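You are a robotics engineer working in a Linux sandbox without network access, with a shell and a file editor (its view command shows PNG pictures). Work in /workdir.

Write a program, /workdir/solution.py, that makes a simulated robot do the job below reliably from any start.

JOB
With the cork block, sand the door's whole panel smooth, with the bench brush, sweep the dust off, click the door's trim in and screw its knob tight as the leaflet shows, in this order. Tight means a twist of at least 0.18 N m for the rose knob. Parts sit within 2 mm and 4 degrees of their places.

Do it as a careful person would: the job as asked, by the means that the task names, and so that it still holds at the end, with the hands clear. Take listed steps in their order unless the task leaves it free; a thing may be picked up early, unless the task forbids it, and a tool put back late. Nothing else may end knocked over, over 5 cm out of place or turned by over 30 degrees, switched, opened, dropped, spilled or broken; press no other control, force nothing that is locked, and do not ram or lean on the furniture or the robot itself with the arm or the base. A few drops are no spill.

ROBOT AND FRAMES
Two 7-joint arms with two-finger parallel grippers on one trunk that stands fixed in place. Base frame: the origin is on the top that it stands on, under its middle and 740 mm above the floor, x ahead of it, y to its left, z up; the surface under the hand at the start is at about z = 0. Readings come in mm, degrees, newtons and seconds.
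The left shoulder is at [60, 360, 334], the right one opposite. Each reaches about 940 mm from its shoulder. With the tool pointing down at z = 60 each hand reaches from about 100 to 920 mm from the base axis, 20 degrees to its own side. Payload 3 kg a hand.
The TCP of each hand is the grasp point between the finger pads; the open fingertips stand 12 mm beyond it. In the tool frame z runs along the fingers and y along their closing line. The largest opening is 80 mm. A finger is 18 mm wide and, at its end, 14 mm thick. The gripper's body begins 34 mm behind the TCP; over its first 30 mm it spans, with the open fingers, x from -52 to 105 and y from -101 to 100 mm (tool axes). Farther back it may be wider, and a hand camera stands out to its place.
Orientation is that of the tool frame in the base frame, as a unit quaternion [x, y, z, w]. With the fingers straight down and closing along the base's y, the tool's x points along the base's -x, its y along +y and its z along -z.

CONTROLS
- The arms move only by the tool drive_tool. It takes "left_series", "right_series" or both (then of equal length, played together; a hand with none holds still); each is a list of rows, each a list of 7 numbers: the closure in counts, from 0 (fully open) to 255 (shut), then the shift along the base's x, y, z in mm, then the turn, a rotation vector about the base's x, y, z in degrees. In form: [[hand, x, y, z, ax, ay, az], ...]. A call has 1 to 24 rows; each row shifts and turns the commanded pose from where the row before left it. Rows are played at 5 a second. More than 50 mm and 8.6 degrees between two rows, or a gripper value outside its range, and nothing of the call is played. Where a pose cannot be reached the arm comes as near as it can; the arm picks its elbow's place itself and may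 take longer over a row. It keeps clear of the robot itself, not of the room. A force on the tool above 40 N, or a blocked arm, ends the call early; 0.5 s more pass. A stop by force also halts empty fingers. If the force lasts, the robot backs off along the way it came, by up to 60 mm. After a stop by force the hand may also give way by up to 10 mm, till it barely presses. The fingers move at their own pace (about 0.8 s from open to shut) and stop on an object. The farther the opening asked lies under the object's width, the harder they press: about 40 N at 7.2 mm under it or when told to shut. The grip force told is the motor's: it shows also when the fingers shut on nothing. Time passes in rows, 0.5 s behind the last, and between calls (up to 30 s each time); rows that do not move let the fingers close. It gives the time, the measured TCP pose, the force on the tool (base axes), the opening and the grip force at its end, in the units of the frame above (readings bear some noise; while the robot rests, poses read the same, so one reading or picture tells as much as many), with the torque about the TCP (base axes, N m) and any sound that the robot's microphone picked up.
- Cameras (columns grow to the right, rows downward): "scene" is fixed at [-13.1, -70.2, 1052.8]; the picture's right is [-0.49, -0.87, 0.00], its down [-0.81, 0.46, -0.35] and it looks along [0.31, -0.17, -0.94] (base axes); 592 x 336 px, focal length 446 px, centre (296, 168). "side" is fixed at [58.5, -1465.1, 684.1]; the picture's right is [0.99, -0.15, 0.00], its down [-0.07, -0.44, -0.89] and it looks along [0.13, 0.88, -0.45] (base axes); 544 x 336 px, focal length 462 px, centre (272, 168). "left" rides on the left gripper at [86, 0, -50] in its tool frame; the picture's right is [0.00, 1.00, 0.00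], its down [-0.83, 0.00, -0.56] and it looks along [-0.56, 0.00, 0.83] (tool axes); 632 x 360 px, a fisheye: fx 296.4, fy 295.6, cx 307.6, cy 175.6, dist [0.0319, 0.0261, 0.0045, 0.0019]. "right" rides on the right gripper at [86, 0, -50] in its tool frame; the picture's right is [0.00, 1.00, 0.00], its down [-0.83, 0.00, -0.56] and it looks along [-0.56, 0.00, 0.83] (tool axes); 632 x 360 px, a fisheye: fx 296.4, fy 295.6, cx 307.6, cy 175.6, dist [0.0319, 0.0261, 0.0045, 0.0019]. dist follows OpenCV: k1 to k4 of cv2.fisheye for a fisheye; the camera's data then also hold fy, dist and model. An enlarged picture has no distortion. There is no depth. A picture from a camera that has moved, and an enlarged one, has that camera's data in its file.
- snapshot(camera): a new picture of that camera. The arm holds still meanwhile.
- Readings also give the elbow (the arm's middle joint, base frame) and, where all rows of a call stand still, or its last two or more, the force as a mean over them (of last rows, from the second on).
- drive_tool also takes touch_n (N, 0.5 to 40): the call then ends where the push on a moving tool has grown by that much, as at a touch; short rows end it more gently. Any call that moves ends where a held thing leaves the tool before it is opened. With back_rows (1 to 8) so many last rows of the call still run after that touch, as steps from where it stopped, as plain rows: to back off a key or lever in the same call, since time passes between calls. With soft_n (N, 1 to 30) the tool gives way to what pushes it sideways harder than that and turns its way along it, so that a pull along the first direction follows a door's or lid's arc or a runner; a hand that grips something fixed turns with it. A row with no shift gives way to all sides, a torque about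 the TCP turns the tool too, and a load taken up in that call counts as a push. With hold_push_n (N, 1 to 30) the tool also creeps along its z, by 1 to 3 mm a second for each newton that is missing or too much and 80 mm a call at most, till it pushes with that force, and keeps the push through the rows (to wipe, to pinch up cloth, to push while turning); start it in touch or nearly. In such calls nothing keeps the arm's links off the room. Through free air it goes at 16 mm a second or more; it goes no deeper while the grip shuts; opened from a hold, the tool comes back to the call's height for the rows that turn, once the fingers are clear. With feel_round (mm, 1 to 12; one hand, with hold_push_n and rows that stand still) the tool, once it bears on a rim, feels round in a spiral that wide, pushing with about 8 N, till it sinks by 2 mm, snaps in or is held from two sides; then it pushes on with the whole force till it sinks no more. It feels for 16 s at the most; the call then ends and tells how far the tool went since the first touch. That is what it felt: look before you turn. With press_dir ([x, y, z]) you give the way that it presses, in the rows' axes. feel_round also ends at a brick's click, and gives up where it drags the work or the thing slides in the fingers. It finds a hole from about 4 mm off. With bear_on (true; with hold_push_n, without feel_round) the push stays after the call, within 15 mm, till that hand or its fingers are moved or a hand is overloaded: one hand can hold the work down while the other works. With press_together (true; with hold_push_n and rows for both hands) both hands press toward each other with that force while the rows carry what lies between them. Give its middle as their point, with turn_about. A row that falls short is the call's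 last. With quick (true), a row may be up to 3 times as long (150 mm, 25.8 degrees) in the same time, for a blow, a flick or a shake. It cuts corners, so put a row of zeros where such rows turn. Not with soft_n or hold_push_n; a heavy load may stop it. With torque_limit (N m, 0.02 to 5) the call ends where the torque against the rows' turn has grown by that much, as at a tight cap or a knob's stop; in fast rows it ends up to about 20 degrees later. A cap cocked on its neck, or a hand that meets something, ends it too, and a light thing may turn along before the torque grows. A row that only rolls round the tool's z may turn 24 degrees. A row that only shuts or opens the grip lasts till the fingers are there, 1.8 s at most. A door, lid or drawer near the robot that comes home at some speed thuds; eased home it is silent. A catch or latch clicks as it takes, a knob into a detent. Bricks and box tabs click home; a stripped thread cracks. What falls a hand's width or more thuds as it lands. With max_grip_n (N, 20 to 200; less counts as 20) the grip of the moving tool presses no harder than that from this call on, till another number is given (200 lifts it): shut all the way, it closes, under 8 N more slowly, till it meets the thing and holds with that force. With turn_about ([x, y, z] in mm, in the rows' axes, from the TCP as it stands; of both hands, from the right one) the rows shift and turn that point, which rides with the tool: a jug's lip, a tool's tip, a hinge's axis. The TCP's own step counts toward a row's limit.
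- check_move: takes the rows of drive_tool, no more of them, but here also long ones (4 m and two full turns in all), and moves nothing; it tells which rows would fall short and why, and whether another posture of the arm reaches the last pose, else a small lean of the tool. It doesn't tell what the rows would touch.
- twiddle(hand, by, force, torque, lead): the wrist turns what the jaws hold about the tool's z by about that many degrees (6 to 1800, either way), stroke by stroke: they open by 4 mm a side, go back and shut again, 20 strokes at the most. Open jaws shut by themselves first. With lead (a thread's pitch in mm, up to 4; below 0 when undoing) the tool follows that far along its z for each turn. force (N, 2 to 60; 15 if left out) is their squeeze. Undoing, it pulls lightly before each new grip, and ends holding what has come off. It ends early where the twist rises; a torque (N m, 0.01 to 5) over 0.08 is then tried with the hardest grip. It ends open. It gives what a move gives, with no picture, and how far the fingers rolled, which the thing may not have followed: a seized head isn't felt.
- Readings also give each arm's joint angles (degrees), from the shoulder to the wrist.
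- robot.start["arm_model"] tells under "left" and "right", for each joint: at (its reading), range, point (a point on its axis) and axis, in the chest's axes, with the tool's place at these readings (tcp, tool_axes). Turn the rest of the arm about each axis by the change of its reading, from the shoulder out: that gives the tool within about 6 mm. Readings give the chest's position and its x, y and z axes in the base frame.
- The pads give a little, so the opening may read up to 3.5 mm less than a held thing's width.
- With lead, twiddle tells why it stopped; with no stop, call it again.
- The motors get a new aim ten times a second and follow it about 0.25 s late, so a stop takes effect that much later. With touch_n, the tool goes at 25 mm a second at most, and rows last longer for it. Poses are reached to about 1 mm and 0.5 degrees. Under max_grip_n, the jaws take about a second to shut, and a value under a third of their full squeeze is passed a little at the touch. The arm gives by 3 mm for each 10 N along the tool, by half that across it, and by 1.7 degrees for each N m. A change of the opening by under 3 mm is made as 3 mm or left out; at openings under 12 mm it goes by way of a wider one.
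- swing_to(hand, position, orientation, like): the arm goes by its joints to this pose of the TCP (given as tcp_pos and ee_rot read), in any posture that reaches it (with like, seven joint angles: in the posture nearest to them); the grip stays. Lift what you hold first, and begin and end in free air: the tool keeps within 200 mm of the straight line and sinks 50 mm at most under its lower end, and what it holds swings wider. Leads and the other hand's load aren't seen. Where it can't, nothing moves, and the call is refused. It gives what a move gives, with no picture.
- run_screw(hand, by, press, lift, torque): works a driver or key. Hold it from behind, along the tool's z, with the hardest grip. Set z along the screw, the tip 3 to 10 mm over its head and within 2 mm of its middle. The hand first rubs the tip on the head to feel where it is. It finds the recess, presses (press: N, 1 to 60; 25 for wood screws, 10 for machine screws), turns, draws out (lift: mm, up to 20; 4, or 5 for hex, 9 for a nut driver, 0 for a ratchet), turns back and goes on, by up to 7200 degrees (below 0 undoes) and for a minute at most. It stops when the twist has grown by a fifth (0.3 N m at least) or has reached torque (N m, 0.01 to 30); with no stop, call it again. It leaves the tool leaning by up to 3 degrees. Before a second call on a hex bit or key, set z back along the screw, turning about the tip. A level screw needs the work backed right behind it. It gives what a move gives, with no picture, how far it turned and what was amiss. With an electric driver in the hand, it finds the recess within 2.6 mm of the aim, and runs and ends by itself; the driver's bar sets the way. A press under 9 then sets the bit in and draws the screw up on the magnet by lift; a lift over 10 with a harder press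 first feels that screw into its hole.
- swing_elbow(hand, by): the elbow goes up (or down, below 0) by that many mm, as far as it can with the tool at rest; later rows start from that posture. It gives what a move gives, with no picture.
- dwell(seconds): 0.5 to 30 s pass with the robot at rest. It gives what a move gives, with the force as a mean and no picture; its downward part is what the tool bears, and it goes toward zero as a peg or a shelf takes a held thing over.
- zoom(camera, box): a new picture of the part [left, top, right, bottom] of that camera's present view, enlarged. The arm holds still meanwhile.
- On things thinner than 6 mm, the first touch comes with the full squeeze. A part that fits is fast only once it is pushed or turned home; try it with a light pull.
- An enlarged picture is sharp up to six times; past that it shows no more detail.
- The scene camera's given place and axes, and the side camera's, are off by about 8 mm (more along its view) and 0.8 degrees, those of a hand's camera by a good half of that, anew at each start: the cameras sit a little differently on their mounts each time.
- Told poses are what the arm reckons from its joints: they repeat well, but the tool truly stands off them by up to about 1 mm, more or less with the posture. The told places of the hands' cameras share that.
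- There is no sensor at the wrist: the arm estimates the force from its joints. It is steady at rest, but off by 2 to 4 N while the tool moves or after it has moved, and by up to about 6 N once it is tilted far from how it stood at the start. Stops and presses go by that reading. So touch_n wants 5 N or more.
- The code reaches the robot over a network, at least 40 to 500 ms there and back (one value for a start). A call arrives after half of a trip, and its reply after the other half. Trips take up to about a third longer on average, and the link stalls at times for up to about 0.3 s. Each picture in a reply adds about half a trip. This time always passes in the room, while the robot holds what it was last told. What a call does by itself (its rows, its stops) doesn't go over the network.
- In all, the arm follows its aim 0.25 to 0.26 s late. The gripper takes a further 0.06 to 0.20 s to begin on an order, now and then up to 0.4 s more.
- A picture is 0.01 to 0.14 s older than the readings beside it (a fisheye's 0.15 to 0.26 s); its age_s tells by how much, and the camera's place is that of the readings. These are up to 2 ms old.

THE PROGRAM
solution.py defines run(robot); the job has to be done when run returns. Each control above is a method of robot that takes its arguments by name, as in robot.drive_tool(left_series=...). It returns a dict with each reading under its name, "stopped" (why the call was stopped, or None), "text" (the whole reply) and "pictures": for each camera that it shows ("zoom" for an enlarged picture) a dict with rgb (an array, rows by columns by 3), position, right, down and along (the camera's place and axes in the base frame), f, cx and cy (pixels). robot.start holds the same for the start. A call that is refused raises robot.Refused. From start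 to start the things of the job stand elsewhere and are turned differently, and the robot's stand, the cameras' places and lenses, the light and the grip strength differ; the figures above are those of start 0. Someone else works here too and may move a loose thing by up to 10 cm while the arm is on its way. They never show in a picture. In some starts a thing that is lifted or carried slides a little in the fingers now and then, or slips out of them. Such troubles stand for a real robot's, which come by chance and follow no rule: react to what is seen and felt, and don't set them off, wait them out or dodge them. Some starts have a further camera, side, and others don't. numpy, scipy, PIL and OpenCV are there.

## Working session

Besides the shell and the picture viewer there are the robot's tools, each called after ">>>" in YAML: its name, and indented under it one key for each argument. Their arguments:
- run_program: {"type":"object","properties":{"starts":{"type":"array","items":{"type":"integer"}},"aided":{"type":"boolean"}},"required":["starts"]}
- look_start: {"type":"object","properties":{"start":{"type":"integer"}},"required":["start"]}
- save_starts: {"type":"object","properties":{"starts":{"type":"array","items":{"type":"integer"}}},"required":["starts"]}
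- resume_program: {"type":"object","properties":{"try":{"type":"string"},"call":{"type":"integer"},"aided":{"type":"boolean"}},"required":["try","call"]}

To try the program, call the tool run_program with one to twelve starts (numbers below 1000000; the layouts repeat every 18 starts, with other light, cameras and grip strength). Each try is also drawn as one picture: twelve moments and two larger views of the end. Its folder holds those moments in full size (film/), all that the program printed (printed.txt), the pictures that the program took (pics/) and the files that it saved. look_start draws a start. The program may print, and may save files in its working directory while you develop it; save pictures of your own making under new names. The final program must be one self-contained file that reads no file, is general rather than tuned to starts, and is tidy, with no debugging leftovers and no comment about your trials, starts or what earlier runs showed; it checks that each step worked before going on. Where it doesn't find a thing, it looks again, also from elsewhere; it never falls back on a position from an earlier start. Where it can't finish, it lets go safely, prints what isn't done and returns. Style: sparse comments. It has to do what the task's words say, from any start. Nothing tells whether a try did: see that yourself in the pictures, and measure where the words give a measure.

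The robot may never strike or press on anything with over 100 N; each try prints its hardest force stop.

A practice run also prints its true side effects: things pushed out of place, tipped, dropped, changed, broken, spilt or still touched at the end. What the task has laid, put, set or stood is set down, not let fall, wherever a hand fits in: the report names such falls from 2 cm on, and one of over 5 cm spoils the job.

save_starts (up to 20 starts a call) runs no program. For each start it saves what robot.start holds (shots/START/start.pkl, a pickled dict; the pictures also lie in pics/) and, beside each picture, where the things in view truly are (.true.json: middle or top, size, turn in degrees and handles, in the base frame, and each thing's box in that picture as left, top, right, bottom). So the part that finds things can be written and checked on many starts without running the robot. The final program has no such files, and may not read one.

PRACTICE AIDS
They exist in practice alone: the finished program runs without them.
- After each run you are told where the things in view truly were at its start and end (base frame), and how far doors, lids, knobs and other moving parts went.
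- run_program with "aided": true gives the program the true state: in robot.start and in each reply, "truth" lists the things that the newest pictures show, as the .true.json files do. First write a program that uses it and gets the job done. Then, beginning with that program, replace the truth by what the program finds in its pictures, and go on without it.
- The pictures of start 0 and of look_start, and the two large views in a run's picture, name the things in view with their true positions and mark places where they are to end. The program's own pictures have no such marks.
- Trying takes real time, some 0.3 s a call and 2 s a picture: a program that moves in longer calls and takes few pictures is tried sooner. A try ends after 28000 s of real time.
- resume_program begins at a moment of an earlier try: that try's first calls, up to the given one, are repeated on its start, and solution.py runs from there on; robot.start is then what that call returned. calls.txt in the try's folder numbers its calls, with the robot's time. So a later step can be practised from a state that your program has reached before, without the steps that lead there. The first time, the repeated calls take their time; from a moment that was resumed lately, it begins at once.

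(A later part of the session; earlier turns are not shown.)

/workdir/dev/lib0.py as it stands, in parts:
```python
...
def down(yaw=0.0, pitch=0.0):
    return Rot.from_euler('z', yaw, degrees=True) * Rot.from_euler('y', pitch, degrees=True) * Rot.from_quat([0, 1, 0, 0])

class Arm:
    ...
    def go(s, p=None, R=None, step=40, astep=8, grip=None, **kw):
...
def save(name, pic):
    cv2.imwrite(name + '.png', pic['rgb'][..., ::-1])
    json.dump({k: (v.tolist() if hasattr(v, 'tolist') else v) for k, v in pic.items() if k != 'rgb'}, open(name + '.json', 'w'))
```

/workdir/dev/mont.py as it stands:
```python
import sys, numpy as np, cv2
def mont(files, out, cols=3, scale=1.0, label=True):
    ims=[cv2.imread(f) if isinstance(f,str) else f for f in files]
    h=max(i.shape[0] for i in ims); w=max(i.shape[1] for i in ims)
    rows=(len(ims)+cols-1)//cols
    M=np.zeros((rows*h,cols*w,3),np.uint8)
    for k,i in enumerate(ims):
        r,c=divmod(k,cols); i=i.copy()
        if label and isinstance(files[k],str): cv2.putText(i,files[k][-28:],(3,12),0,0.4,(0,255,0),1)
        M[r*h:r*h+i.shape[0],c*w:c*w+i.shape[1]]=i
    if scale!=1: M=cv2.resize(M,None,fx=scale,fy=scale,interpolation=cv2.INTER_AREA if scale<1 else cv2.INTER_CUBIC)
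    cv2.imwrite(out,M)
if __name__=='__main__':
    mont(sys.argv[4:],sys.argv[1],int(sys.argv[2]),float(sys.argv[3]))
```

>>> run_program:
  starts: [0]
  aided: true

```text
start 0: the program ran to its end; ended at 13 s after 14 calls; force stops 0; side effects: none; picture: runs/002_start0/film.png
truly, at the start (base frame, mm): cork block middle [285.0, -575.0, 20.0], turned 10.0 degrees; rough door paint middle [335.0, -284.0, 31.0], turned -90.0 degrees; bench brush middle [218.0, -677.0, 25.0], turned -18.0 degrees; door dust middle [335.0, -284.0, 31.0], turned -90.0 degrees; leaf backplate middle [346.0, -671.0, 6.0], turned -82.0 degrees; corner rose middle [345.0, 103.0, 10.0], turned -61.0 degrees; corner rose middle [358.0, 31.0, 10.0], turned -85.0 degrees; corner rose middle [562.0, 47.0, 10.0], turned -117.0 degrees; corner rose middle [448.0, 72.0, 10.0], turned -59.0 degrees; long beading strip middle [421.0, -60.0, 8.0], turned -3.0 degrees; long beading strip middle [334.0, -18.0, 8.0], turned 4.0 degrees; short beading strip middle [261.0, 24.0, 8.0], turned -86.0 degrees; short beading strip middle [233.0, 80.0, 8.0], turned -64.0 degrees; rose knob middle [409.0, -561.0, 33.0], turned -90.0 degrees; door leaflet middle [585.0, -343.0, 133.0], turned -92.0 degrees; knob holder middle [409.0, -561.0, 13.0], turned -90.0 degrees
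truly, at the end (base frame, mm): cork block middle [285.0, -575.0, 20.0], turned 10.0 degrees; rough door paint middle [335.0, -284.0, 31.0], turned -90.0 degrees; bench brush middle [218.0, -677.0, 25.0], turned -18.0 degrees; door dust middle [335.0, -284.0, 31.0], turned -90.0 degrees; leaf backplate middle [346.0, -671.0, 6.0], turned -82.0 degrees; corner rose middle [345.0, 103.0, 10.0], turned -61.0 degrees; corner rose middle [358.0, 31.0, 10.0], turned -85.0 degrees; corner rose middle [562.0, 47.0, 10.0], turned -117.0 degrees; corner rose middle [448.0, 72.0, 10.0], turned -59.0 degrees; long beading strip middle [421.0, -60.0, 8.0], turned -3.0 degrees; long beading strip middle [334.0, -18.0, 8.0], turned 4.0 degrees; short beading strip middle [261.0, 24.0, 8.0], turned -86.0 degrees; short beading strip middle [233.0, 80.0, 8.0], turned -64.0 degrees; rose knob middle [409.0, -561.0, 33.0], turned -90.0 degrees; thumb nut middle [365.0, 165.0, 7.0], turned 0.0 degrees; thumb nut middle [305.0, 165.0, 7.0], turned 0.0 degrees
t_contact_force', 'right_torque', 'right_grip_width', 'right_grasp_force', 'right_joint angles', 'right_elbow', "left joints allow a turn about the tool's z of", 'chest position', 'chest axes', 'truth', 'pictures']) dict_keys([])
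taken
2.13 times; it has an f, cx and cy of its own
[{'name': 'cork block', 'centre': [285.0, -575.0, 20.0], 'size': [96.0, 54.0, 40.0], 'yaw': 10.0, 'tilt': 0, 'foot_top_z': [0.0, 40.0]}, {'name': 'rough door paint', 'centre': [335.0, -284.0, 31.0], 'size': [180.0, 105.0, 1.0], 'yaw': -90.0, 'tilt': 0, 'foot_top_z': [30.0, 31.0]}, {'name': 'bench brush', 'centre': [218.0, -677.0, 25.0], 'size': [104.0, 36.0, 50.0], 'yaw': -18.0, 'tilt': 0, 'foot_top_z': [0.0, 50.0]}, {'name': 'door dust', 'centre': [335.0, -284.0, 31.0], 'size': [180.0, 105.0, 1.0], 'yaw': -90.0, 'tilt': 0, 'foot_top_z': [30.0, 31.0]}, {'name': 'leaf backplate', 'centre': [346.0, -671.0, 6.0], 'size': [28.0, 66.0, 11.0], 'yaw': -82.0, 'tilt': 0, 'foot_top_z': [0.0, 11.0]}, {'name': 'corner rose', 'centre': [345.0, 103.0, 10.0], 'size': [30.0, 30.0, 20.0], 'yaw': -61.0, 'tilt': 0, 'foot_top_z': [0.0, 20.0]}, {'name': 'corner rose', 'centre': [358.0, 31.0, 10.0], 'size': [30.0, 30.0, 20.0], 'yaw': -85.0, 'tilt': 0, 'foot_top_z': [0.0, 20.0]}, {'name': 'corner rose', 'centre': [562.0, 47.0, 10.0], 'size': [30.0, 30.0, 20.0], 'yaw': -117.0, 'tilt': 0, 'foot_top_z': [0.0, 20.0]}, {'name': 'corner rose', 'centre': [448.0, 72.0, 10.0], 'size': [30.0, 30.0, 20.0], 'yaw': -59.0, 'tilt': 0, 'foot_top_z': [0.0, 20.0]}, {'name': 'long beading strip', 'centre': [421.0, -60.0, 8.0], 'size': [184.0, 14.0, 16.0], 'yaw': -3.0, 'tilt': 0, 'foot_top_z': [0.0, 16.0]}, {'name': 'long beading strip', 'centre': [334.0, -18.0, 8.0], 'size': [184.0, 14.0, 16.0], 'yaw': 4.0, 'tilt': 0, 'foot_top_z': [0.0, 16.0]}, {'name': 'short beading strip', 'centre': [261.0, 24.0, 8.0], 'size': [14.0, 108.0, 16.0], 'yaw': -86.0, 'tilt': 0, 'foot_top_z': [0.0, 16.0]}, {'name': 'short beading strip', 'centre': [233.0, 80.0, 8.0], 'size': [14.0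, 108.0, 16.0], 'yaw': -64.0, 'tilt': 0, 'foot_top_z': [0.0, 16.0]}, {'name': 'rose knob', 'centre': [409.0, -561.0, 33.0], 'size': [31.0, 31.0, 50.0], 'yaw': -90.0, 'tilt': 0, 'foot_top_z': [8.0, 58.0]}, {'name': 'thumb nut', 'centre': [365.0, 165.0, 7.0], 'size': [24.0, 24.0, 14.0], 'yaw': 0.0, 'tilt': 0, 'foot_top_z': [0.0, 14.0]}, {'name': 'thumb nut', 'centre': [305.0, 165.0, 7.0], 'size': [24.0, 24.0, 14.0], 'yaw': 0.0, 'tilt': 0, 'foot_top_z': [0.0, 14.0]}]
```

```bash
cd /workdir; ls -R runs/002_start0 | head -80; cut -c1-900 runs/002_start0/printed.txt | head -50; cat runs/002_start0/calls.txt
```

```text
runs/002_start0:
calls.txt
door.json
door.png
doorz.json
doorz.png
film
film.png
leaf.json
leaf.png
leafz0.json
leafz0.png
leafz1.json
leafz1.png
leafz2.json
leafz2.png
leafz3.json
leafz3.png
parts.json
parts.png
pics
printed.txt
solution.py
tools.json
tools.png

runs/002_start0/film:
00_0s.png
01_0s.png
02_6s.png
03_6s.png
04_6s.png
05_6s.png
06_13s.png
07_13s.png
08_13s.png
09_13s.png
10_13s.png
11_13s.png

runs/002_start0/pics:
000_left.json
000_left.png
000_right.json
000_right.png
000_scene.json
000_scene.png
000_side.json
000_side.png
003_right.json
003_right.png
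004_zoom.json
004_zoom.png
005_zoom.json
005_zoom.png
006_zoom.json
006_zoom.png
007_zoom.json
007_zoom.png
010_right.json
010_right.png
011_zoom.json
011_zoom.png
013_right.json
013_right.png
016_right.json
016_right.png
['Refused', 'start']
clock: 2.6
left_tcp_pos: [449.2, 350.4, 378.9]
left_ee_rot: [-0.001, 1.0, -0.003, 0.001]
left_contact_force: [0.8, -0.7, -0.5]
left_torque: [0.12, 0.08, 0.12]
left_grip_width: 79.9
left_grasp_force: 0.1
left_joint angles: [15.9, -30.8, -12.7, 141.3, -6.6, 68.9, 7.4]
left_elbow: [-24.0, 403.2, 647.0]
right_tcp_pos: [442.1, -473.2, 355.0]
right_ee_rot: [0.001, 1.0, 0.002, 0.0]
right_contact_force: [1.1, -1.3, 1.0]
right_torque: [0.15, 0.03, -0.08]
right_grip_width: 79.9
right_grasp_force: 0.1
right_joint angles: [-15.5, -27.3, -1.0, 142.7, -0.3, 64.6, -16.2]
right_elbow: [-8.9, -342.0, 653.0]
left joints allow a turn about the tool's z of: [270.0, -170.0]
chest position: [-0.0, 0.1, 333.9]
chest axes: [[1.0, 0.0001, 0.0], [-0.0001, 1.0, 0.0], [0.0, 0.0, 1.0]]
dict_keys(['stopped', 'text', 'clock', 'left_tcp_pos', 'left_ee_rot', 'left_contact_force', 'left_torque', 'left_grip_width', 'left_grasp_force', 'left_joint angles', 'left_elbow', 'right_tcp_pos', 'right_ee_rot', 'right_contact_force', 'right_torque', 'right_grip_width', 'right_grasp_force', 'right_joint angles', 'right_elbow', "left joints allow a turn about the tool's z of", 'chest position', 'chest axes', 'truth', 'pictures']) dict_keys([])
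taken
2.13 times; it has an f, cx and cy of its own
[{'name': 'cork block', 'centre': [285.0, -575.0, 20.0], 'size': [96.0, 54.0, 40.0], 'yaw': 10.0, 'tilt': 0, 'foot_top_z': [0.0, 40.0]}, {'name': 'rough door paint', 'centre': [335.0, -284.0, 31.0], 'size': [180.0, 105.0, 1.0], 'yaw': -90.0, 'tilt': 0, 'foot_top_z': [30.0, 31.0]}, {'name': 'bench brush', 'centre': [218.0, -677.0, 25.0], 'size': [104.0, 36.0, 50.0], 'yaw': -18.0, 'tilt': 0, 'foot_top_z': [0.0, 50.0]}, {'name': 'door dust', 'centre': [335.0, -284.0, 31.0], 'size': [180.0, 105.0, 1.0], 'yaw': -90.0, 'tilt': 0, 'foot_top_z': [30.0, 31.0]}, {'name': 'leaf backplate', 'centre': [346.0, -671.0, 6.0], 'size': [28.0, 66.0, 11.0], 'yaw': -82.0, 'tilt': 0, 'foot_top_z': [0.0, 11.0]}, {'name': 'corner rose', 'centre': [345.0, 103.0, 10.0], 'size': [30.0, 30.0, 20.0], 'yaw': -61.0, 'tilt': 0, 'foot_top_z': [0.0, 20.0]}, {'name': 'corner rose', 'centre': [358.0, 31.0, 10.0], 'size': [
1 2.6 s drive_tool
2 4.0 s drive_tool
3 4.0 s snapshot
4 4.2 s zoom
5 4.4 s zoom
6 4.5 s zoom
7 4.7 s zoom
8 6.3 s drive_tool
9 6.4 s snapshot
10 6.5 s zoom
11 8.8 s drive_tool
12 8.9 s snapshot
13 12.9 s drive_tool
14 13.0 s snapshot
```

View /workdir/runs/002_start0/film.png

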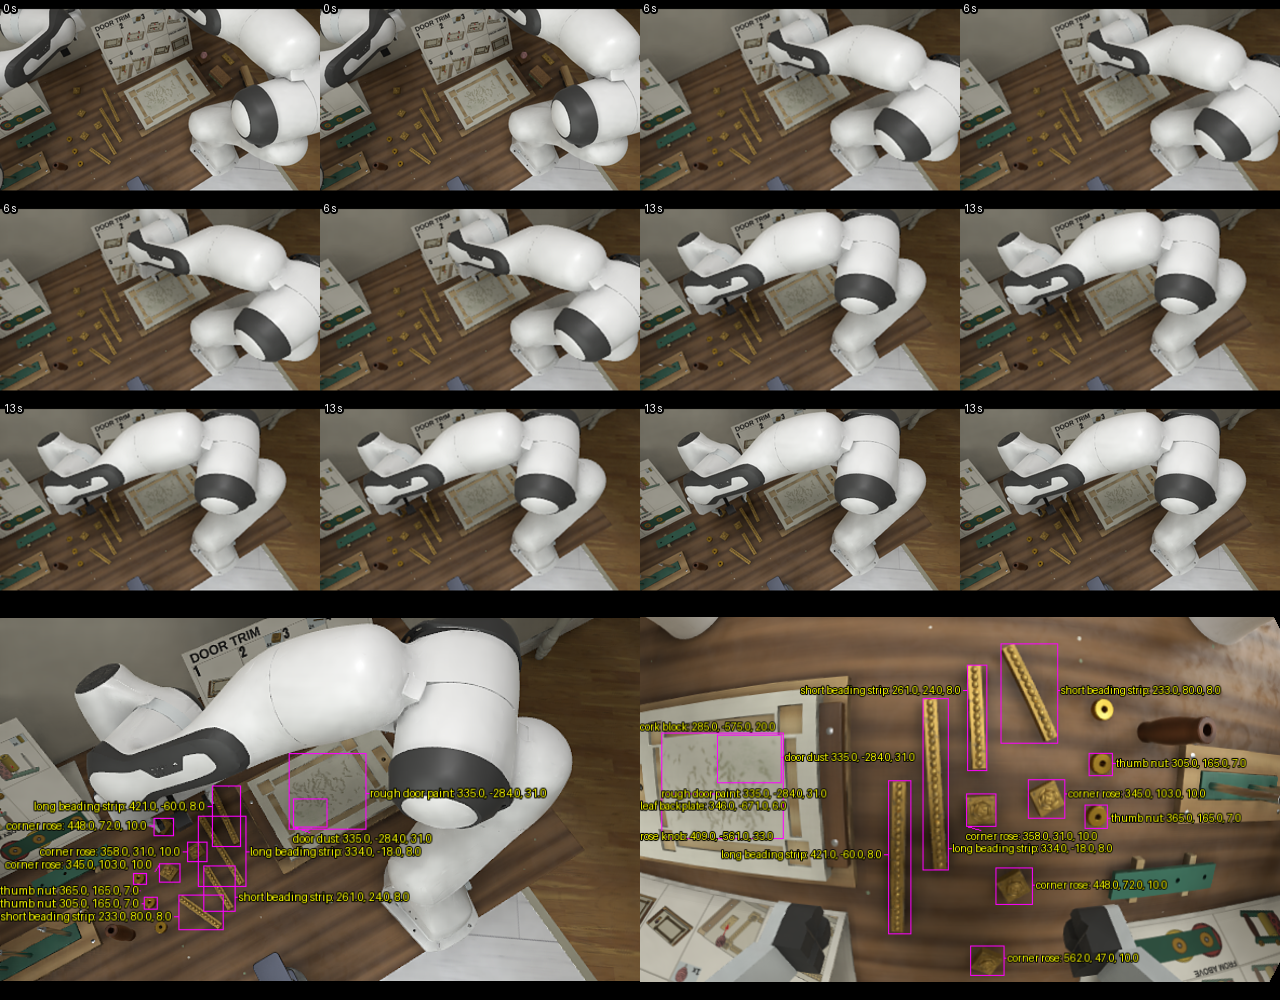

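```bash
cd /workdir; python3 - <<'E'
import cv2,sys
sys.path.insert(0,'dev')
from mont import mont
d='runs/002_start0/'
ims=[cv2.imread(d+f'leafz{i}.png')[::-1,::-1] for i in (3,2,1,0)]
print(ims[0].shape)
mont(ims,'dev/m1.png',2,1.3)
mont([d+n+'.png' for n in ('leaf','door','doorz','tools','parts')],'dev/m2.png',2,1.4)
E
cat runs/002_start0/doorz.json
```

```text
(632, 632, 3)
{"position": [274.4, -299.5, 333.4], "right": [0.0024, 1.0, 0.0033], "down": [0.9876, -0.0029, 0.1569], "along": [0.1569, 0.0028, -0.9876], "f": 508.8, "cx": 310.2, "cy": 327.9, "age_s": 0.216}
```

View /workdir/dev/m1.png

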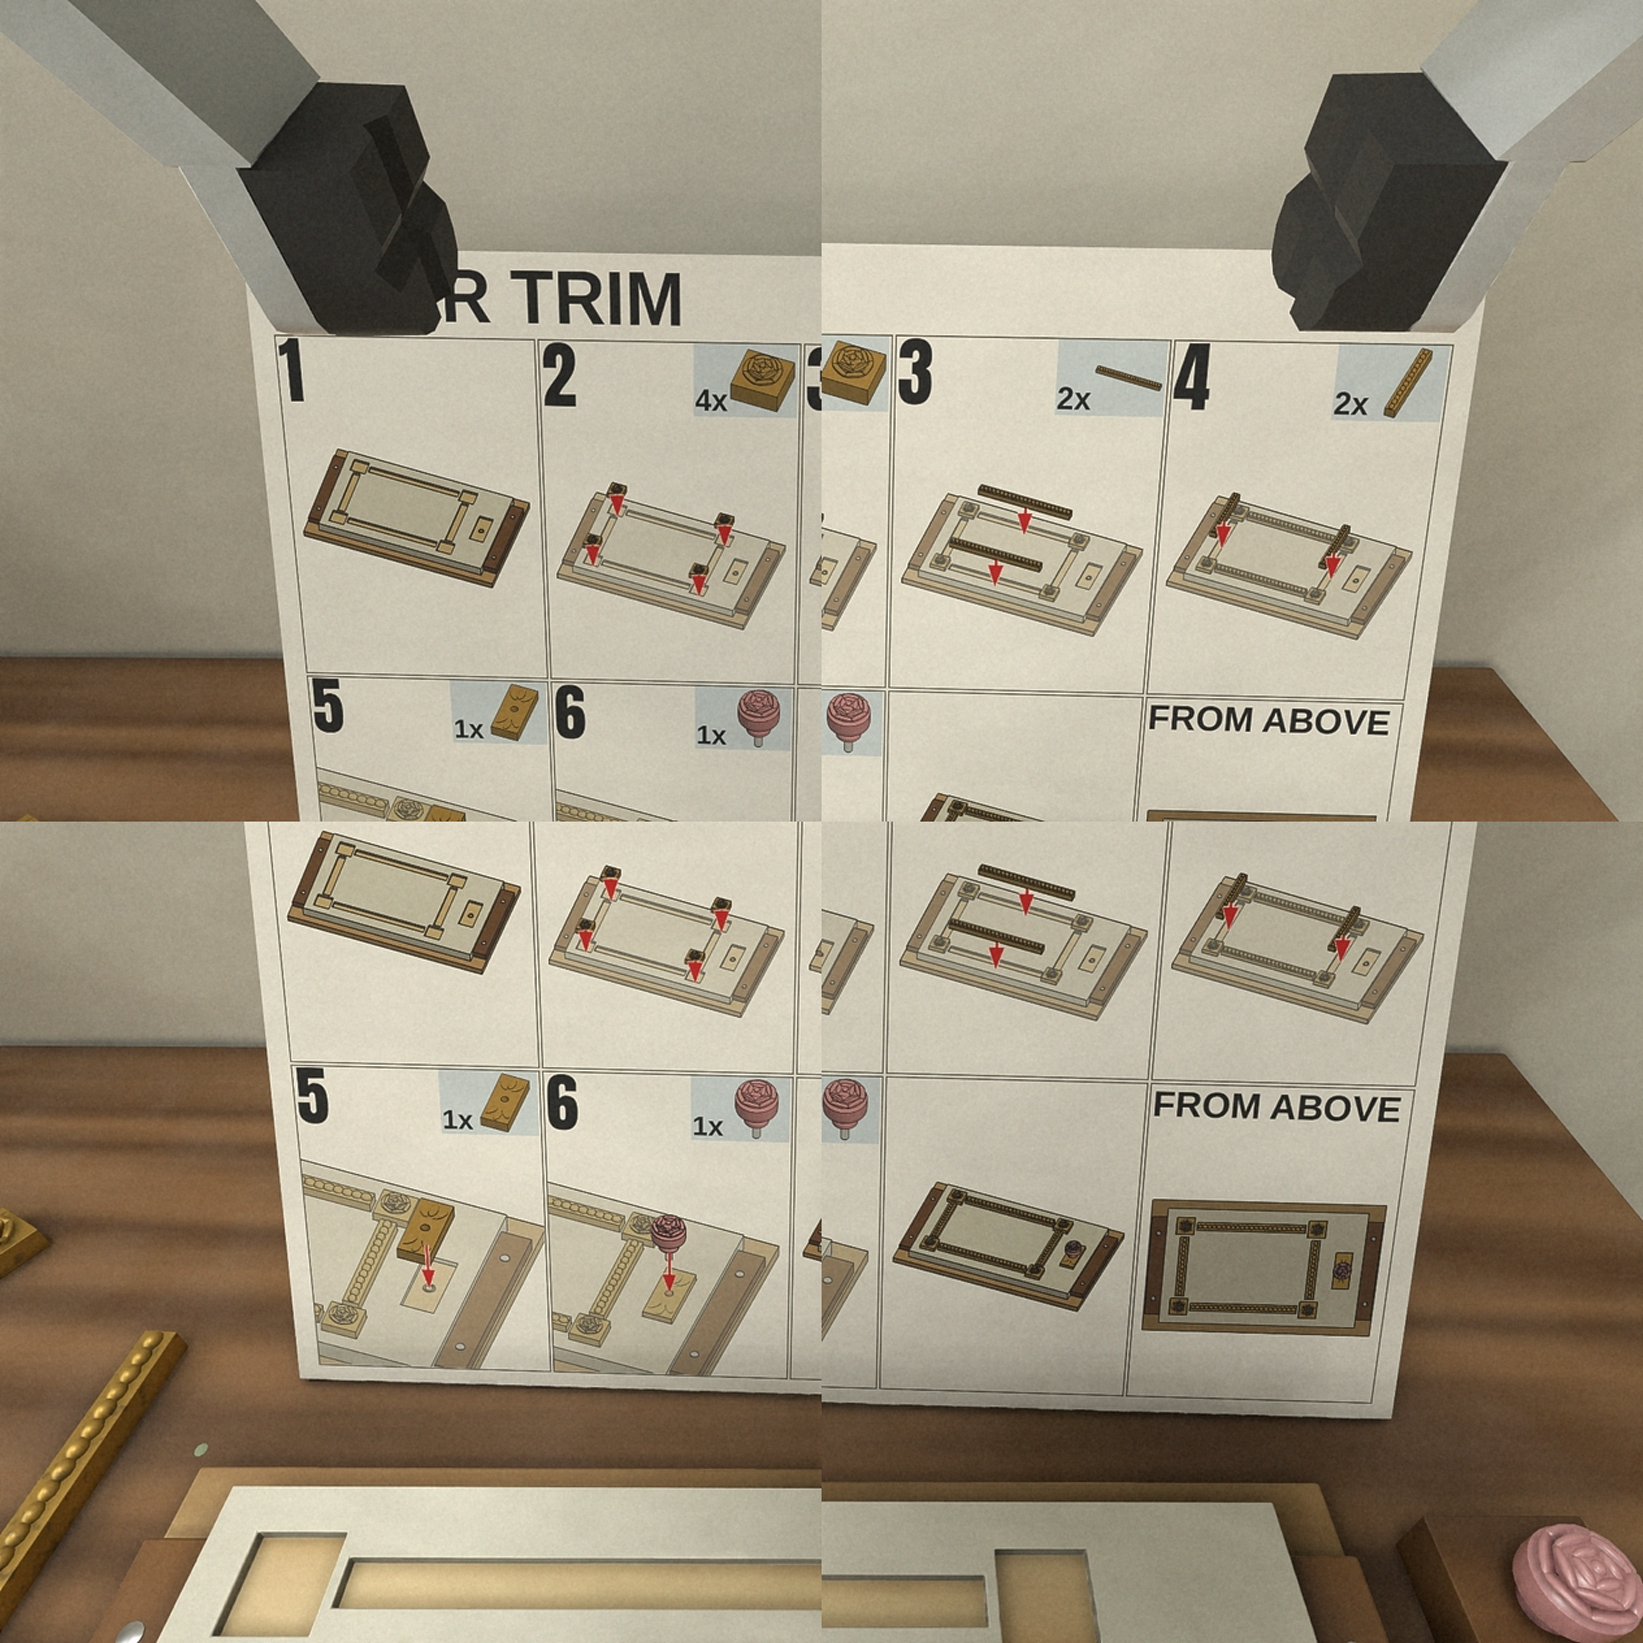

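View /workdir/dev/m2.png

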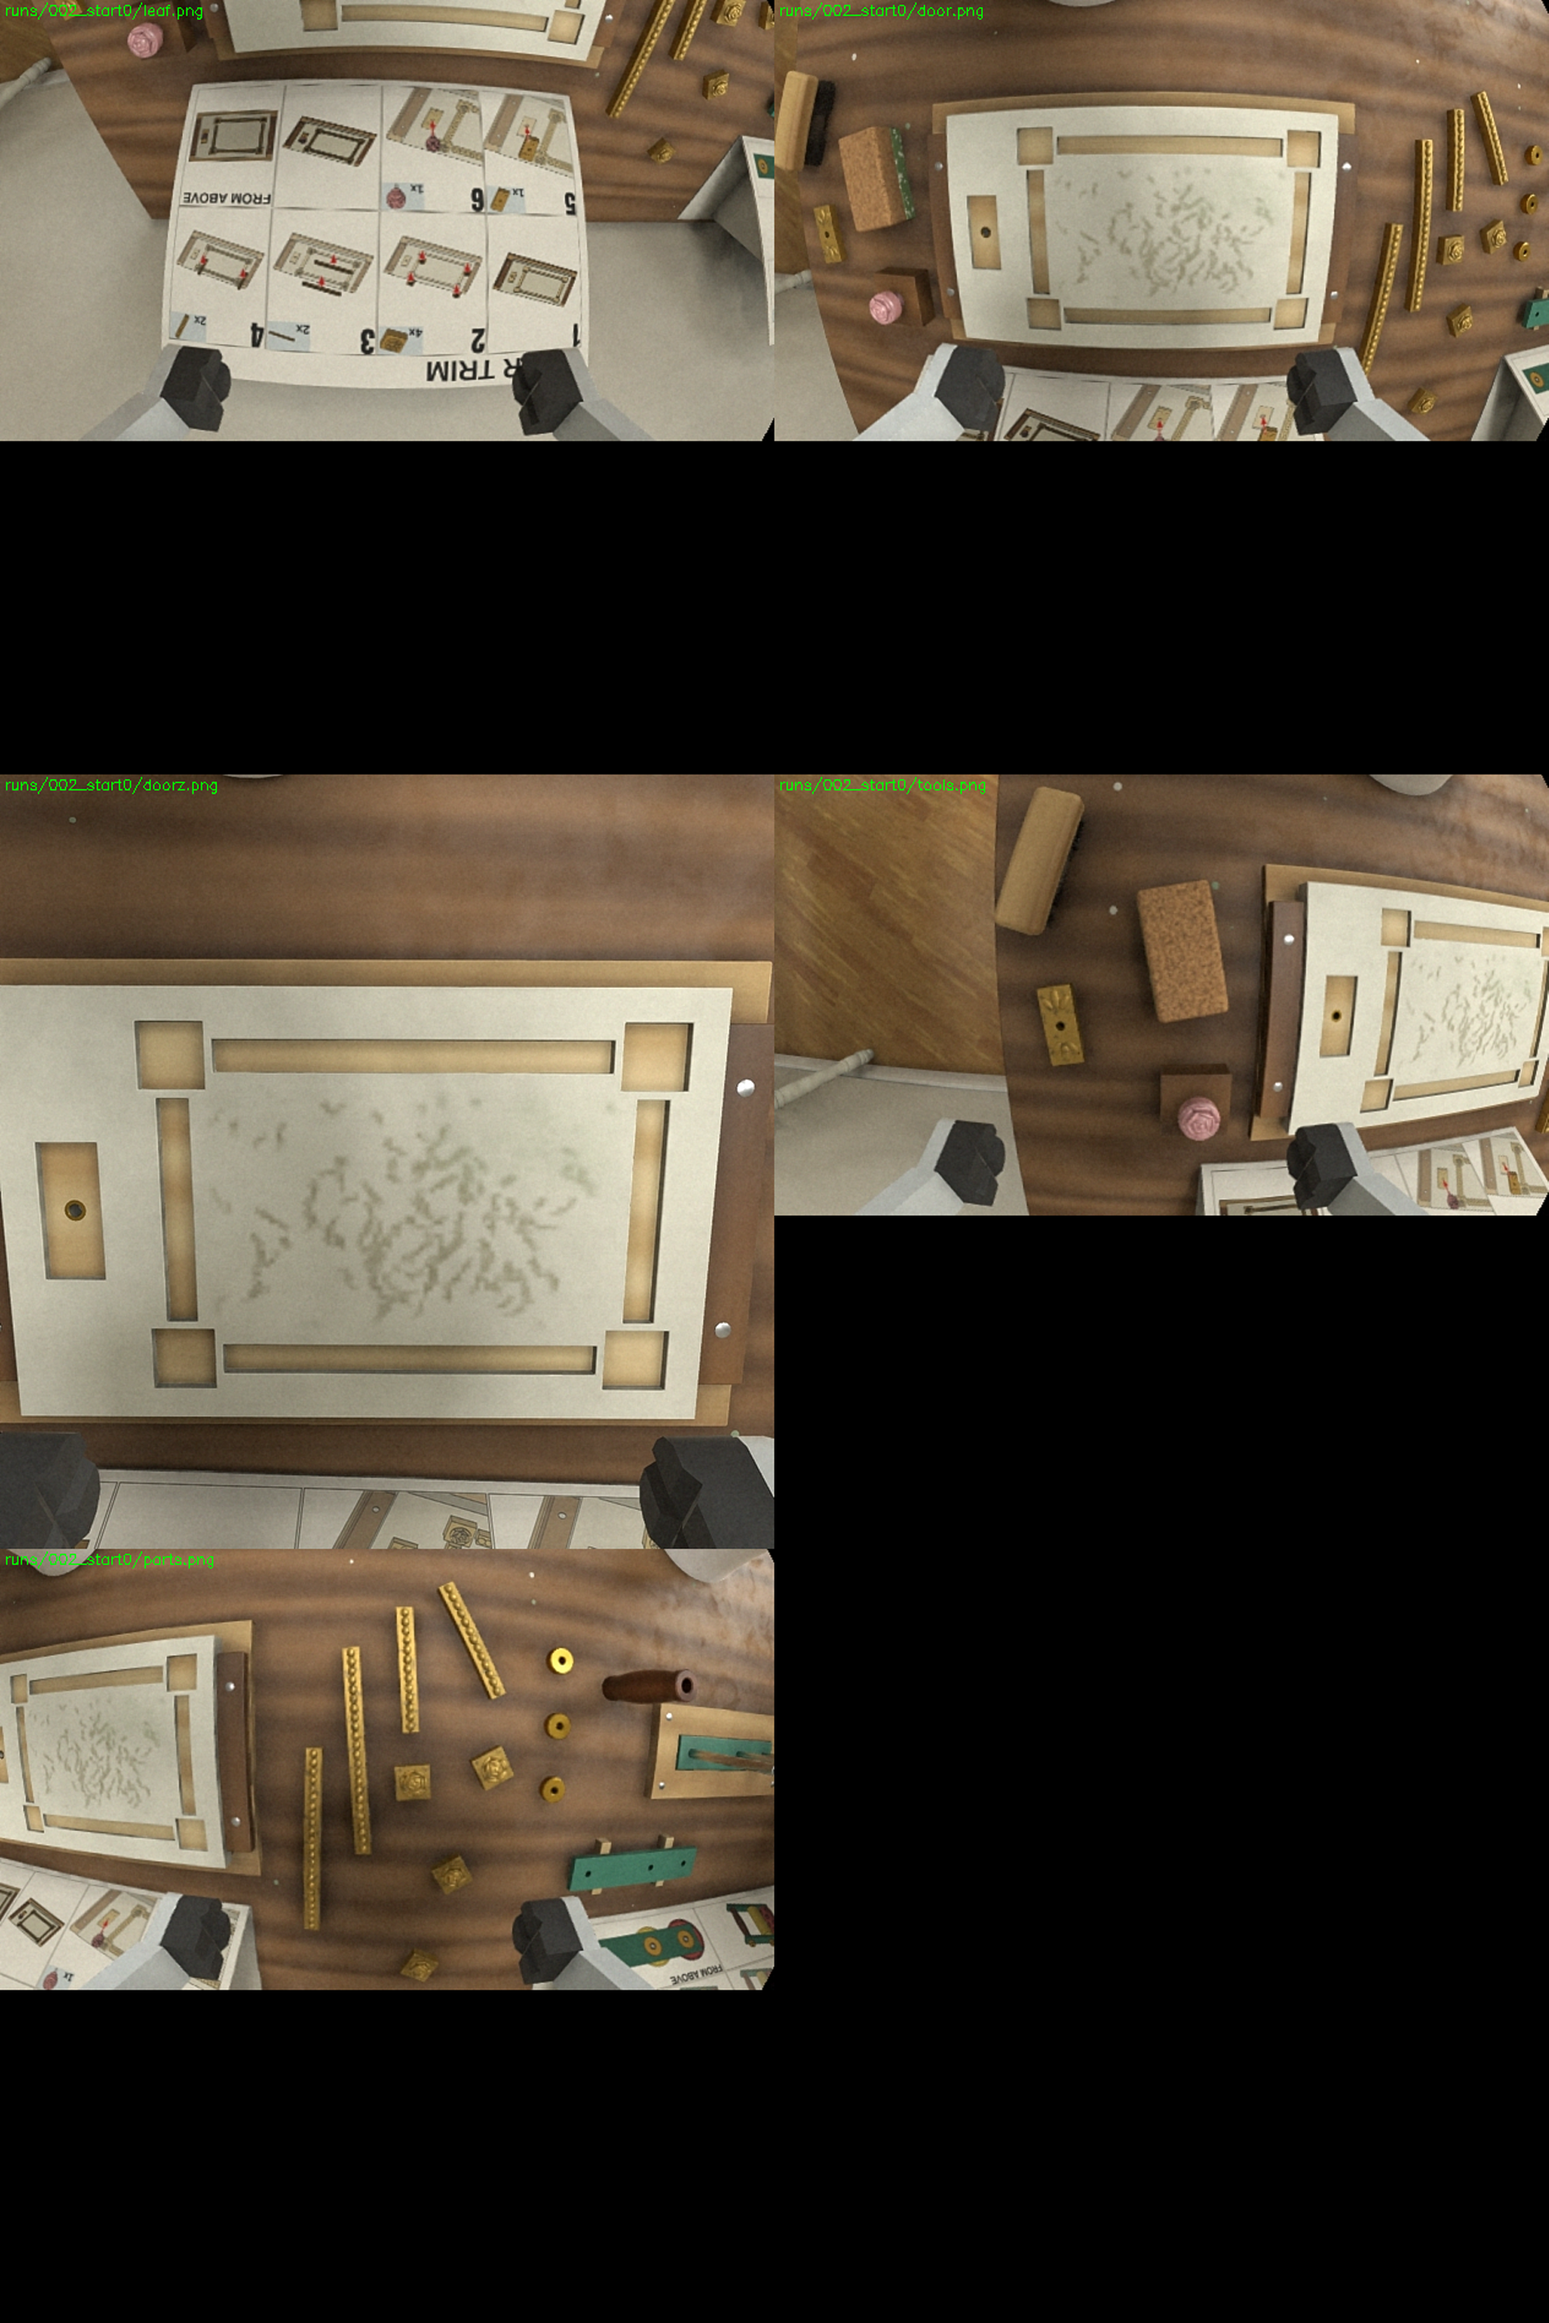

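```bash
cd /workdir; cat dev/lib0.py > solution.py; cat >> solution.py <<'E'

CAM = np.array([86, 0, -50.])
def view(a, target, dist, yaw, tilt):
    R = down(yaw, 34.1 - tilt)
    along = R.apply([-0.56, 0, 0.828])
    p = np.array(target) - along * dist - R.apply(CAM)
    a.go(p, R); a.go(p, R); 
    return p
def run(robot):
    a = Arm(robot, 'right'); l = Arm(robot, 'left')
    o = l.go([420, 380, 380])
    k = 0
    def shot(name, half=150):
        o = robot.zoom(camera='right', box=[307 - half, 176 - half, 307 + half, 176 + half]); save(name, o['pictures']['zoom'])
        print(name, a.p, a.o['right_joint angles'])
    a.go([350, -400, 330], down())
    for yaw, tilt, dist in [(0, 5, 330), (0, 34, 300), (45, 20, 300), (90, 10, 320), (90, 34, 260), (0, 15, 260), (-45, 20, 300), (-90, 10, 320), (-90, 34, 260)]:
        view(a, [335, -310, 30], dist, yaw, tilt); shot(f'door{k}', 170); k += 1
    a.go([350, -400, 280], down())
    for nm, t in [('pocket', [266, -174, 30]), ('rose', [358, 31, 10]), ('short', [261, 24, 10]), ('knob', [409, -561, 30]), ('plate', [346, -671, 6]), ('cork', [285, -575, 20]), ('brush', [218, -677, 25])]:
        for j, (yaw, tilt) in enumerate([(0, 5), (20, 50)]):
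            a.go([a.p[0], a.p[1], 200]); a.go([t[0], t[1], 200])
            view(a, t, 190 if nm not in ('cork', 'brush') else 230, yaw, tilt); shot(f'{nm}{j}', 50 if nm in ('pocket', 'rose', 'knob') else 95)
    a.go([a.p[0], a.p[1], 250], down())
    a.go([350, -100, 330], down())
    a.go([350, 100, 330], down())
    o = robot.snapshot(camera='right'); save('left_side', o['pictures']['right'])
    o = robot.snapshot(camera='side'); save('side', o['pictures']['side'])
E
```

```text
(no output)
```

>>> run_program:
  starts: [0]
  aided: true

```text
start 0: the program ran to its end; ended at 112 s after 105 calls; force stops 0; side effects: none; picture: runs/003_start0/film.png
truly, at the start (base frame, mm): cork block middle [285.0, -575.0, 20.0], turned 10.0 degrees; rough door paint middle [335.0, -284.0, 31.0], turned -90.0 degrees; bench brush middle [218.0, -677.0, 25.0], turned -18.0 degrees; door dust middle [335.0, -284.0, 31.0], turned -90.0 degrees; leaf backplate middle [346.0, -671.0, 6.0], turned -82.0 degrees; corner rose middle [345.0, 103.0, 10.0], turned -61.0 degrees; corner rose middle [358.0, 31.0, 10.0], turned -85.0 degrees; corner rose middle [562.0, 47.0, 10.0], turned -117.0 degrees; corner rose middle [448.0, 72.0, 10.0], turned -59.0 degrees; long beading strip middle [421.0, -60.0, 8.0], turned -3.0 degrees; long beading strip middle [334.0, -18.0, 8.0], turned 4.0 degrees; short beading strip middle [261.0, 24.0, 8.0], turned -86.0 degrees; short beading strip middle [233.0, 80.0, 8.0], turned -64.0 degrees; rose knob middle [409.0, -561.0, 33.0], turned -90.0 degrees; door leaflet middle [585.0, -343.0, 133.0], turned -92.0 degrees; knob holder middle [409.0, -561.0, 13.0], turned -90.0 degrees
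truly, at the end (base frame, mm): cork block middle [285.0, -575.0, 20.0], turned 10.0 degrees; rough door paint middle [335.0, -284.0, 31.0], turned -90.0 degrees; bench brush middle [218.0, -677.0, 25.0], turned -18.0 degrees; door dust middle [335.0, -284.0, 31.0], turned -90.0 degrees; leaf backplate middle [346.0, -671.0, 6.0], turned -82.0 degrees; corner rose middle [345.0, 103.0, 10.0], turned -61.0 degrees; corner rose middle [358.0, 31.0, 10.0], turned -85.0 degrees; corner rose middle [562.0, 47.0, 10.0], turned -117.0 degrees; corner rose middle [448.0, 72.0, 10.0], turned -59.0 degrees; long beading strip middle [421.0, -60.0, 8.0], turned -3.0 degrees; long beading strip middle [334.0, -18.0, 8.0], turned 4.0 degrees; short beading strip middle [261.0, 24.0, 8.0], turned -86.0 degrees; short beading strip middle [233.0, 80.0, 8.0], turned -64.0 degrees; rose knob middle [409.0, -561.0, 33.0], turned -90.0 degrees; knob holder middle [409.0, -561.0, 13.0], turned -90.0 degrees; roller leaflet middle [614.0, 400.0, 133.0], turned -90.0 degrees
door0 [ 357.4 -310.6  273.4] [-7.0, -21.1, 13.4, 147.0, 7.4, 82.9, 1.5]
door1 [ 268.9 -309.8  234.2] [-39.5, -91.3, 57.6, 173.6, 55.1, 98.4, -34.4]
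door2 [ 312.8 -332.1  243. ] [-44.4, -70.7, 59.3, 165.0, 41.8, 82.2, -73.9]
door3 [ 334.9 -306.8  263.7] [-32.7, -69.6, 60.8, 164.3, 32.7, 71.0, -101.8]
door4 [ 335.9 -369.4  195.7] [-40.5, -50.1, 50.2, 172.9, 45.8, 55.1, -123.6]
door5 [ 332.6 -309.9  205.3] [-57.4, -60.7, 68.8, 158.1, 48.5, 85.9, -33.5]
door6 [ 313.3 -287.8  243.6] [-47.3, -68.0, 54.7, 164.2, 53.4, 91.5, 10.2]
door7 [ 334.5 -312.5  264.2] [-57.1, -68.1, 48.2, 165.8, 61.7, 95.3, 42.5]
door8 [ 334.7 -250.8  196.2] [-39.6, -75.8, 71.2, 166.6, 68.9, 80.6, 63.0]
pocket0 [ 300.  -174.6  134.5] [-52.8, -50.4, 87.5, 151.5, 58.1, 85.1, -15.3]
pocket1 [ 239.7 -182.   157.3] [-14.4, -98.8, 82.9, 173.8, 84.9, 102.1, -19.9]
rose0 [392.7  31.3 113.8] [-76.5, -54.2, 111.0, 113.6, 63.2, 88.9, 4.0]
rose1 [312.2  14.5 108.4] [-35.7, -45.6, 107.7, 146.5, 77.4, 29.8, -11.4]
short0 [296.   24.7 112.9] [-63.0, -39.1, 112.1, 129.7, 59.4, 75.7, 9.6]
short1 [214.3   7.8 107.5] [-21.6, -27.5, 108.1, 157.5, 57.1, 13.5, 13.8]
knob0 [ 314.2 -250.1  183.2] [-34.2, -87.4, 75.2, 172.3, 78.7, 87.4, -41.8]
knob1 [ 362.9 -579.   127.3] [-98.0, -9.7, 66.9, 160.9, 61.0, 24.1, -107.3]
plate0 [ 381.  -670.9  110.3] [-154.2, -37.7, 116.9, 130.6, 18.7, 57.2, -52.8]
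plate1 [ 299.  -688.   103.7] [-135.7, 18.6, 71.8, 157.1, -6.8, 15.4, -78.2]
cork0 [ 316.4 -573.4  163.6] [-125.6, 61.8, 95.0, 144.9, -60.8, 98.0, 16.2]
cork1 [ 250.6 -588.1  173.9] [-158.2, 79.4, 103.1, 162.3, -72.9, 92.1, -5.0]
brush0 [ 250.7 -676.8  168.2] [-139.4, 65.4, 95.2, 142.1, -70.0, 103.2, 0.7]
brush1 [ 185.  -690.7  177.1] [-163.5, 98.6, 101.1, 153.0, -85.0, 111.7, -20.2]
```

```bash
cd /workdir; d=runs/003_start0; cat $d/printed.txt | head -40; python3 dev/mont.py dev/m1.png 3 0.8 $d/door?.png; python3 dev/mont.py dev/m2.png 4 0.75 $d/{pocket,rose,short,plate,cork,brush}?.png $d/knob1.png $d/left_side.png $d/side.png
```

```text
door0 [ 357.4 -310.6  273.4] [-7.0, -21.1, 13.4, 147.0, 7.4, 82.9, 1.5]
door1 [ 268.9 -309.8  234.2] [-39.5, -91.3, 57.6, 173.6, 55.1, 98.4, -34.4]
door2 [ 312.8 -332.1  243. ] [-44.4, -70.7, 59.3, 165.0, 41.8, 82.2, -73.9]
door3 [ 334.9 -306.8  263.7] [-32.7, -69.6, 60.8, 164.3, 32.7, 71.0, -101.8]
door4 [ 335.9 -369.4  195.7] [-40.5, -50.1, 50.2, 172.9, 45.8, 55.1, -123.6]
door5 [ 332.6 -309.9  205.3] [-57.4, -60.7, 68.8, 158.1, 48.5, 85.9, -33.5]
door6 [ 313.3 -287.8  243.6] [-47.3, -68.0, 54.7, 164.2, 53.4, 91.5, 10.2]
door7 [ 334.5 -312.5  264.2] [-57.1, -68.1, 48.2, 165.8, 61.7, 95.3, 42.5]
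door8 [ 334.7 -250.8  196.2] [-39.6, -75.8, 71.2, 166.6, 68.9, 80.6, 63.0]
pocket0 [ 300.  -174.6  134.5] [-52.8, -50.4, 87.5, 151.5, 58.1, 85.1, -15.3]
pocket1 [ 239.7 -182.   157.3] [-14.4, -98.8, 82.9, 173.8, 84.9, 102.1, -19.9]
rose0 [392.7  31.3 113.8] [-76.5, -54.2, 111.0, 113.6, 63.2, 88.9, 4.0]
rose1 [312.2  14.5 108.4] [-35.7, -45.6, 107.7, 146.5, 77.4, 29.8, -11.4]
short0 [296.   24.7 112.9] [-63.0, -39.1, 112.1, 129.7, 59.4, 75.7, 9.6]
short1 [214.3   7.8 107.5] [-21.6, -27.5, 108.1, 157.5, 57.1, 13.5, 13.8]
knob0 [ 314.2 -250.1  183.2] [-34.2, -87.4, 75.2, 172.3, 78.7, 87.4, -41.8]
knob1 [ 362.9 -579.   127.3] [-98.0, -9.7, 66.9, 160.9, 61.0, 24.1, -107.3]
plate0 [ 381.  -670.9  110.3] [-154.2, -37.7, 116.9, 130.6, 18.7, 57.2, -52.8]
plate1 [ 299.  -688.   103.7] [-135.7, 18.6, 71.8, 157.1, -6.8, 15.4, -78.2]
cork0 [ 316.4 -573.4  163.6] [-125.6, 61.8, 95.0, 144.9, -60.8, 98.0, 16.2]
cork1 [ 250.6 -588.1  173.9] [-158.2, 79.4, 103.1, 162.3, -72.9, 92.1, -5.0]
brush0 [ 250.7 -676.8  168.2] [-139.4, 65.4, 95.2, 142.1, -70.0, 103.2, 0.7]
brush1 [ 185.  -690.7  177.1] [-163.5, 98.6, 101.1, 153.0, -85.0, 111.7, -20.2]
```

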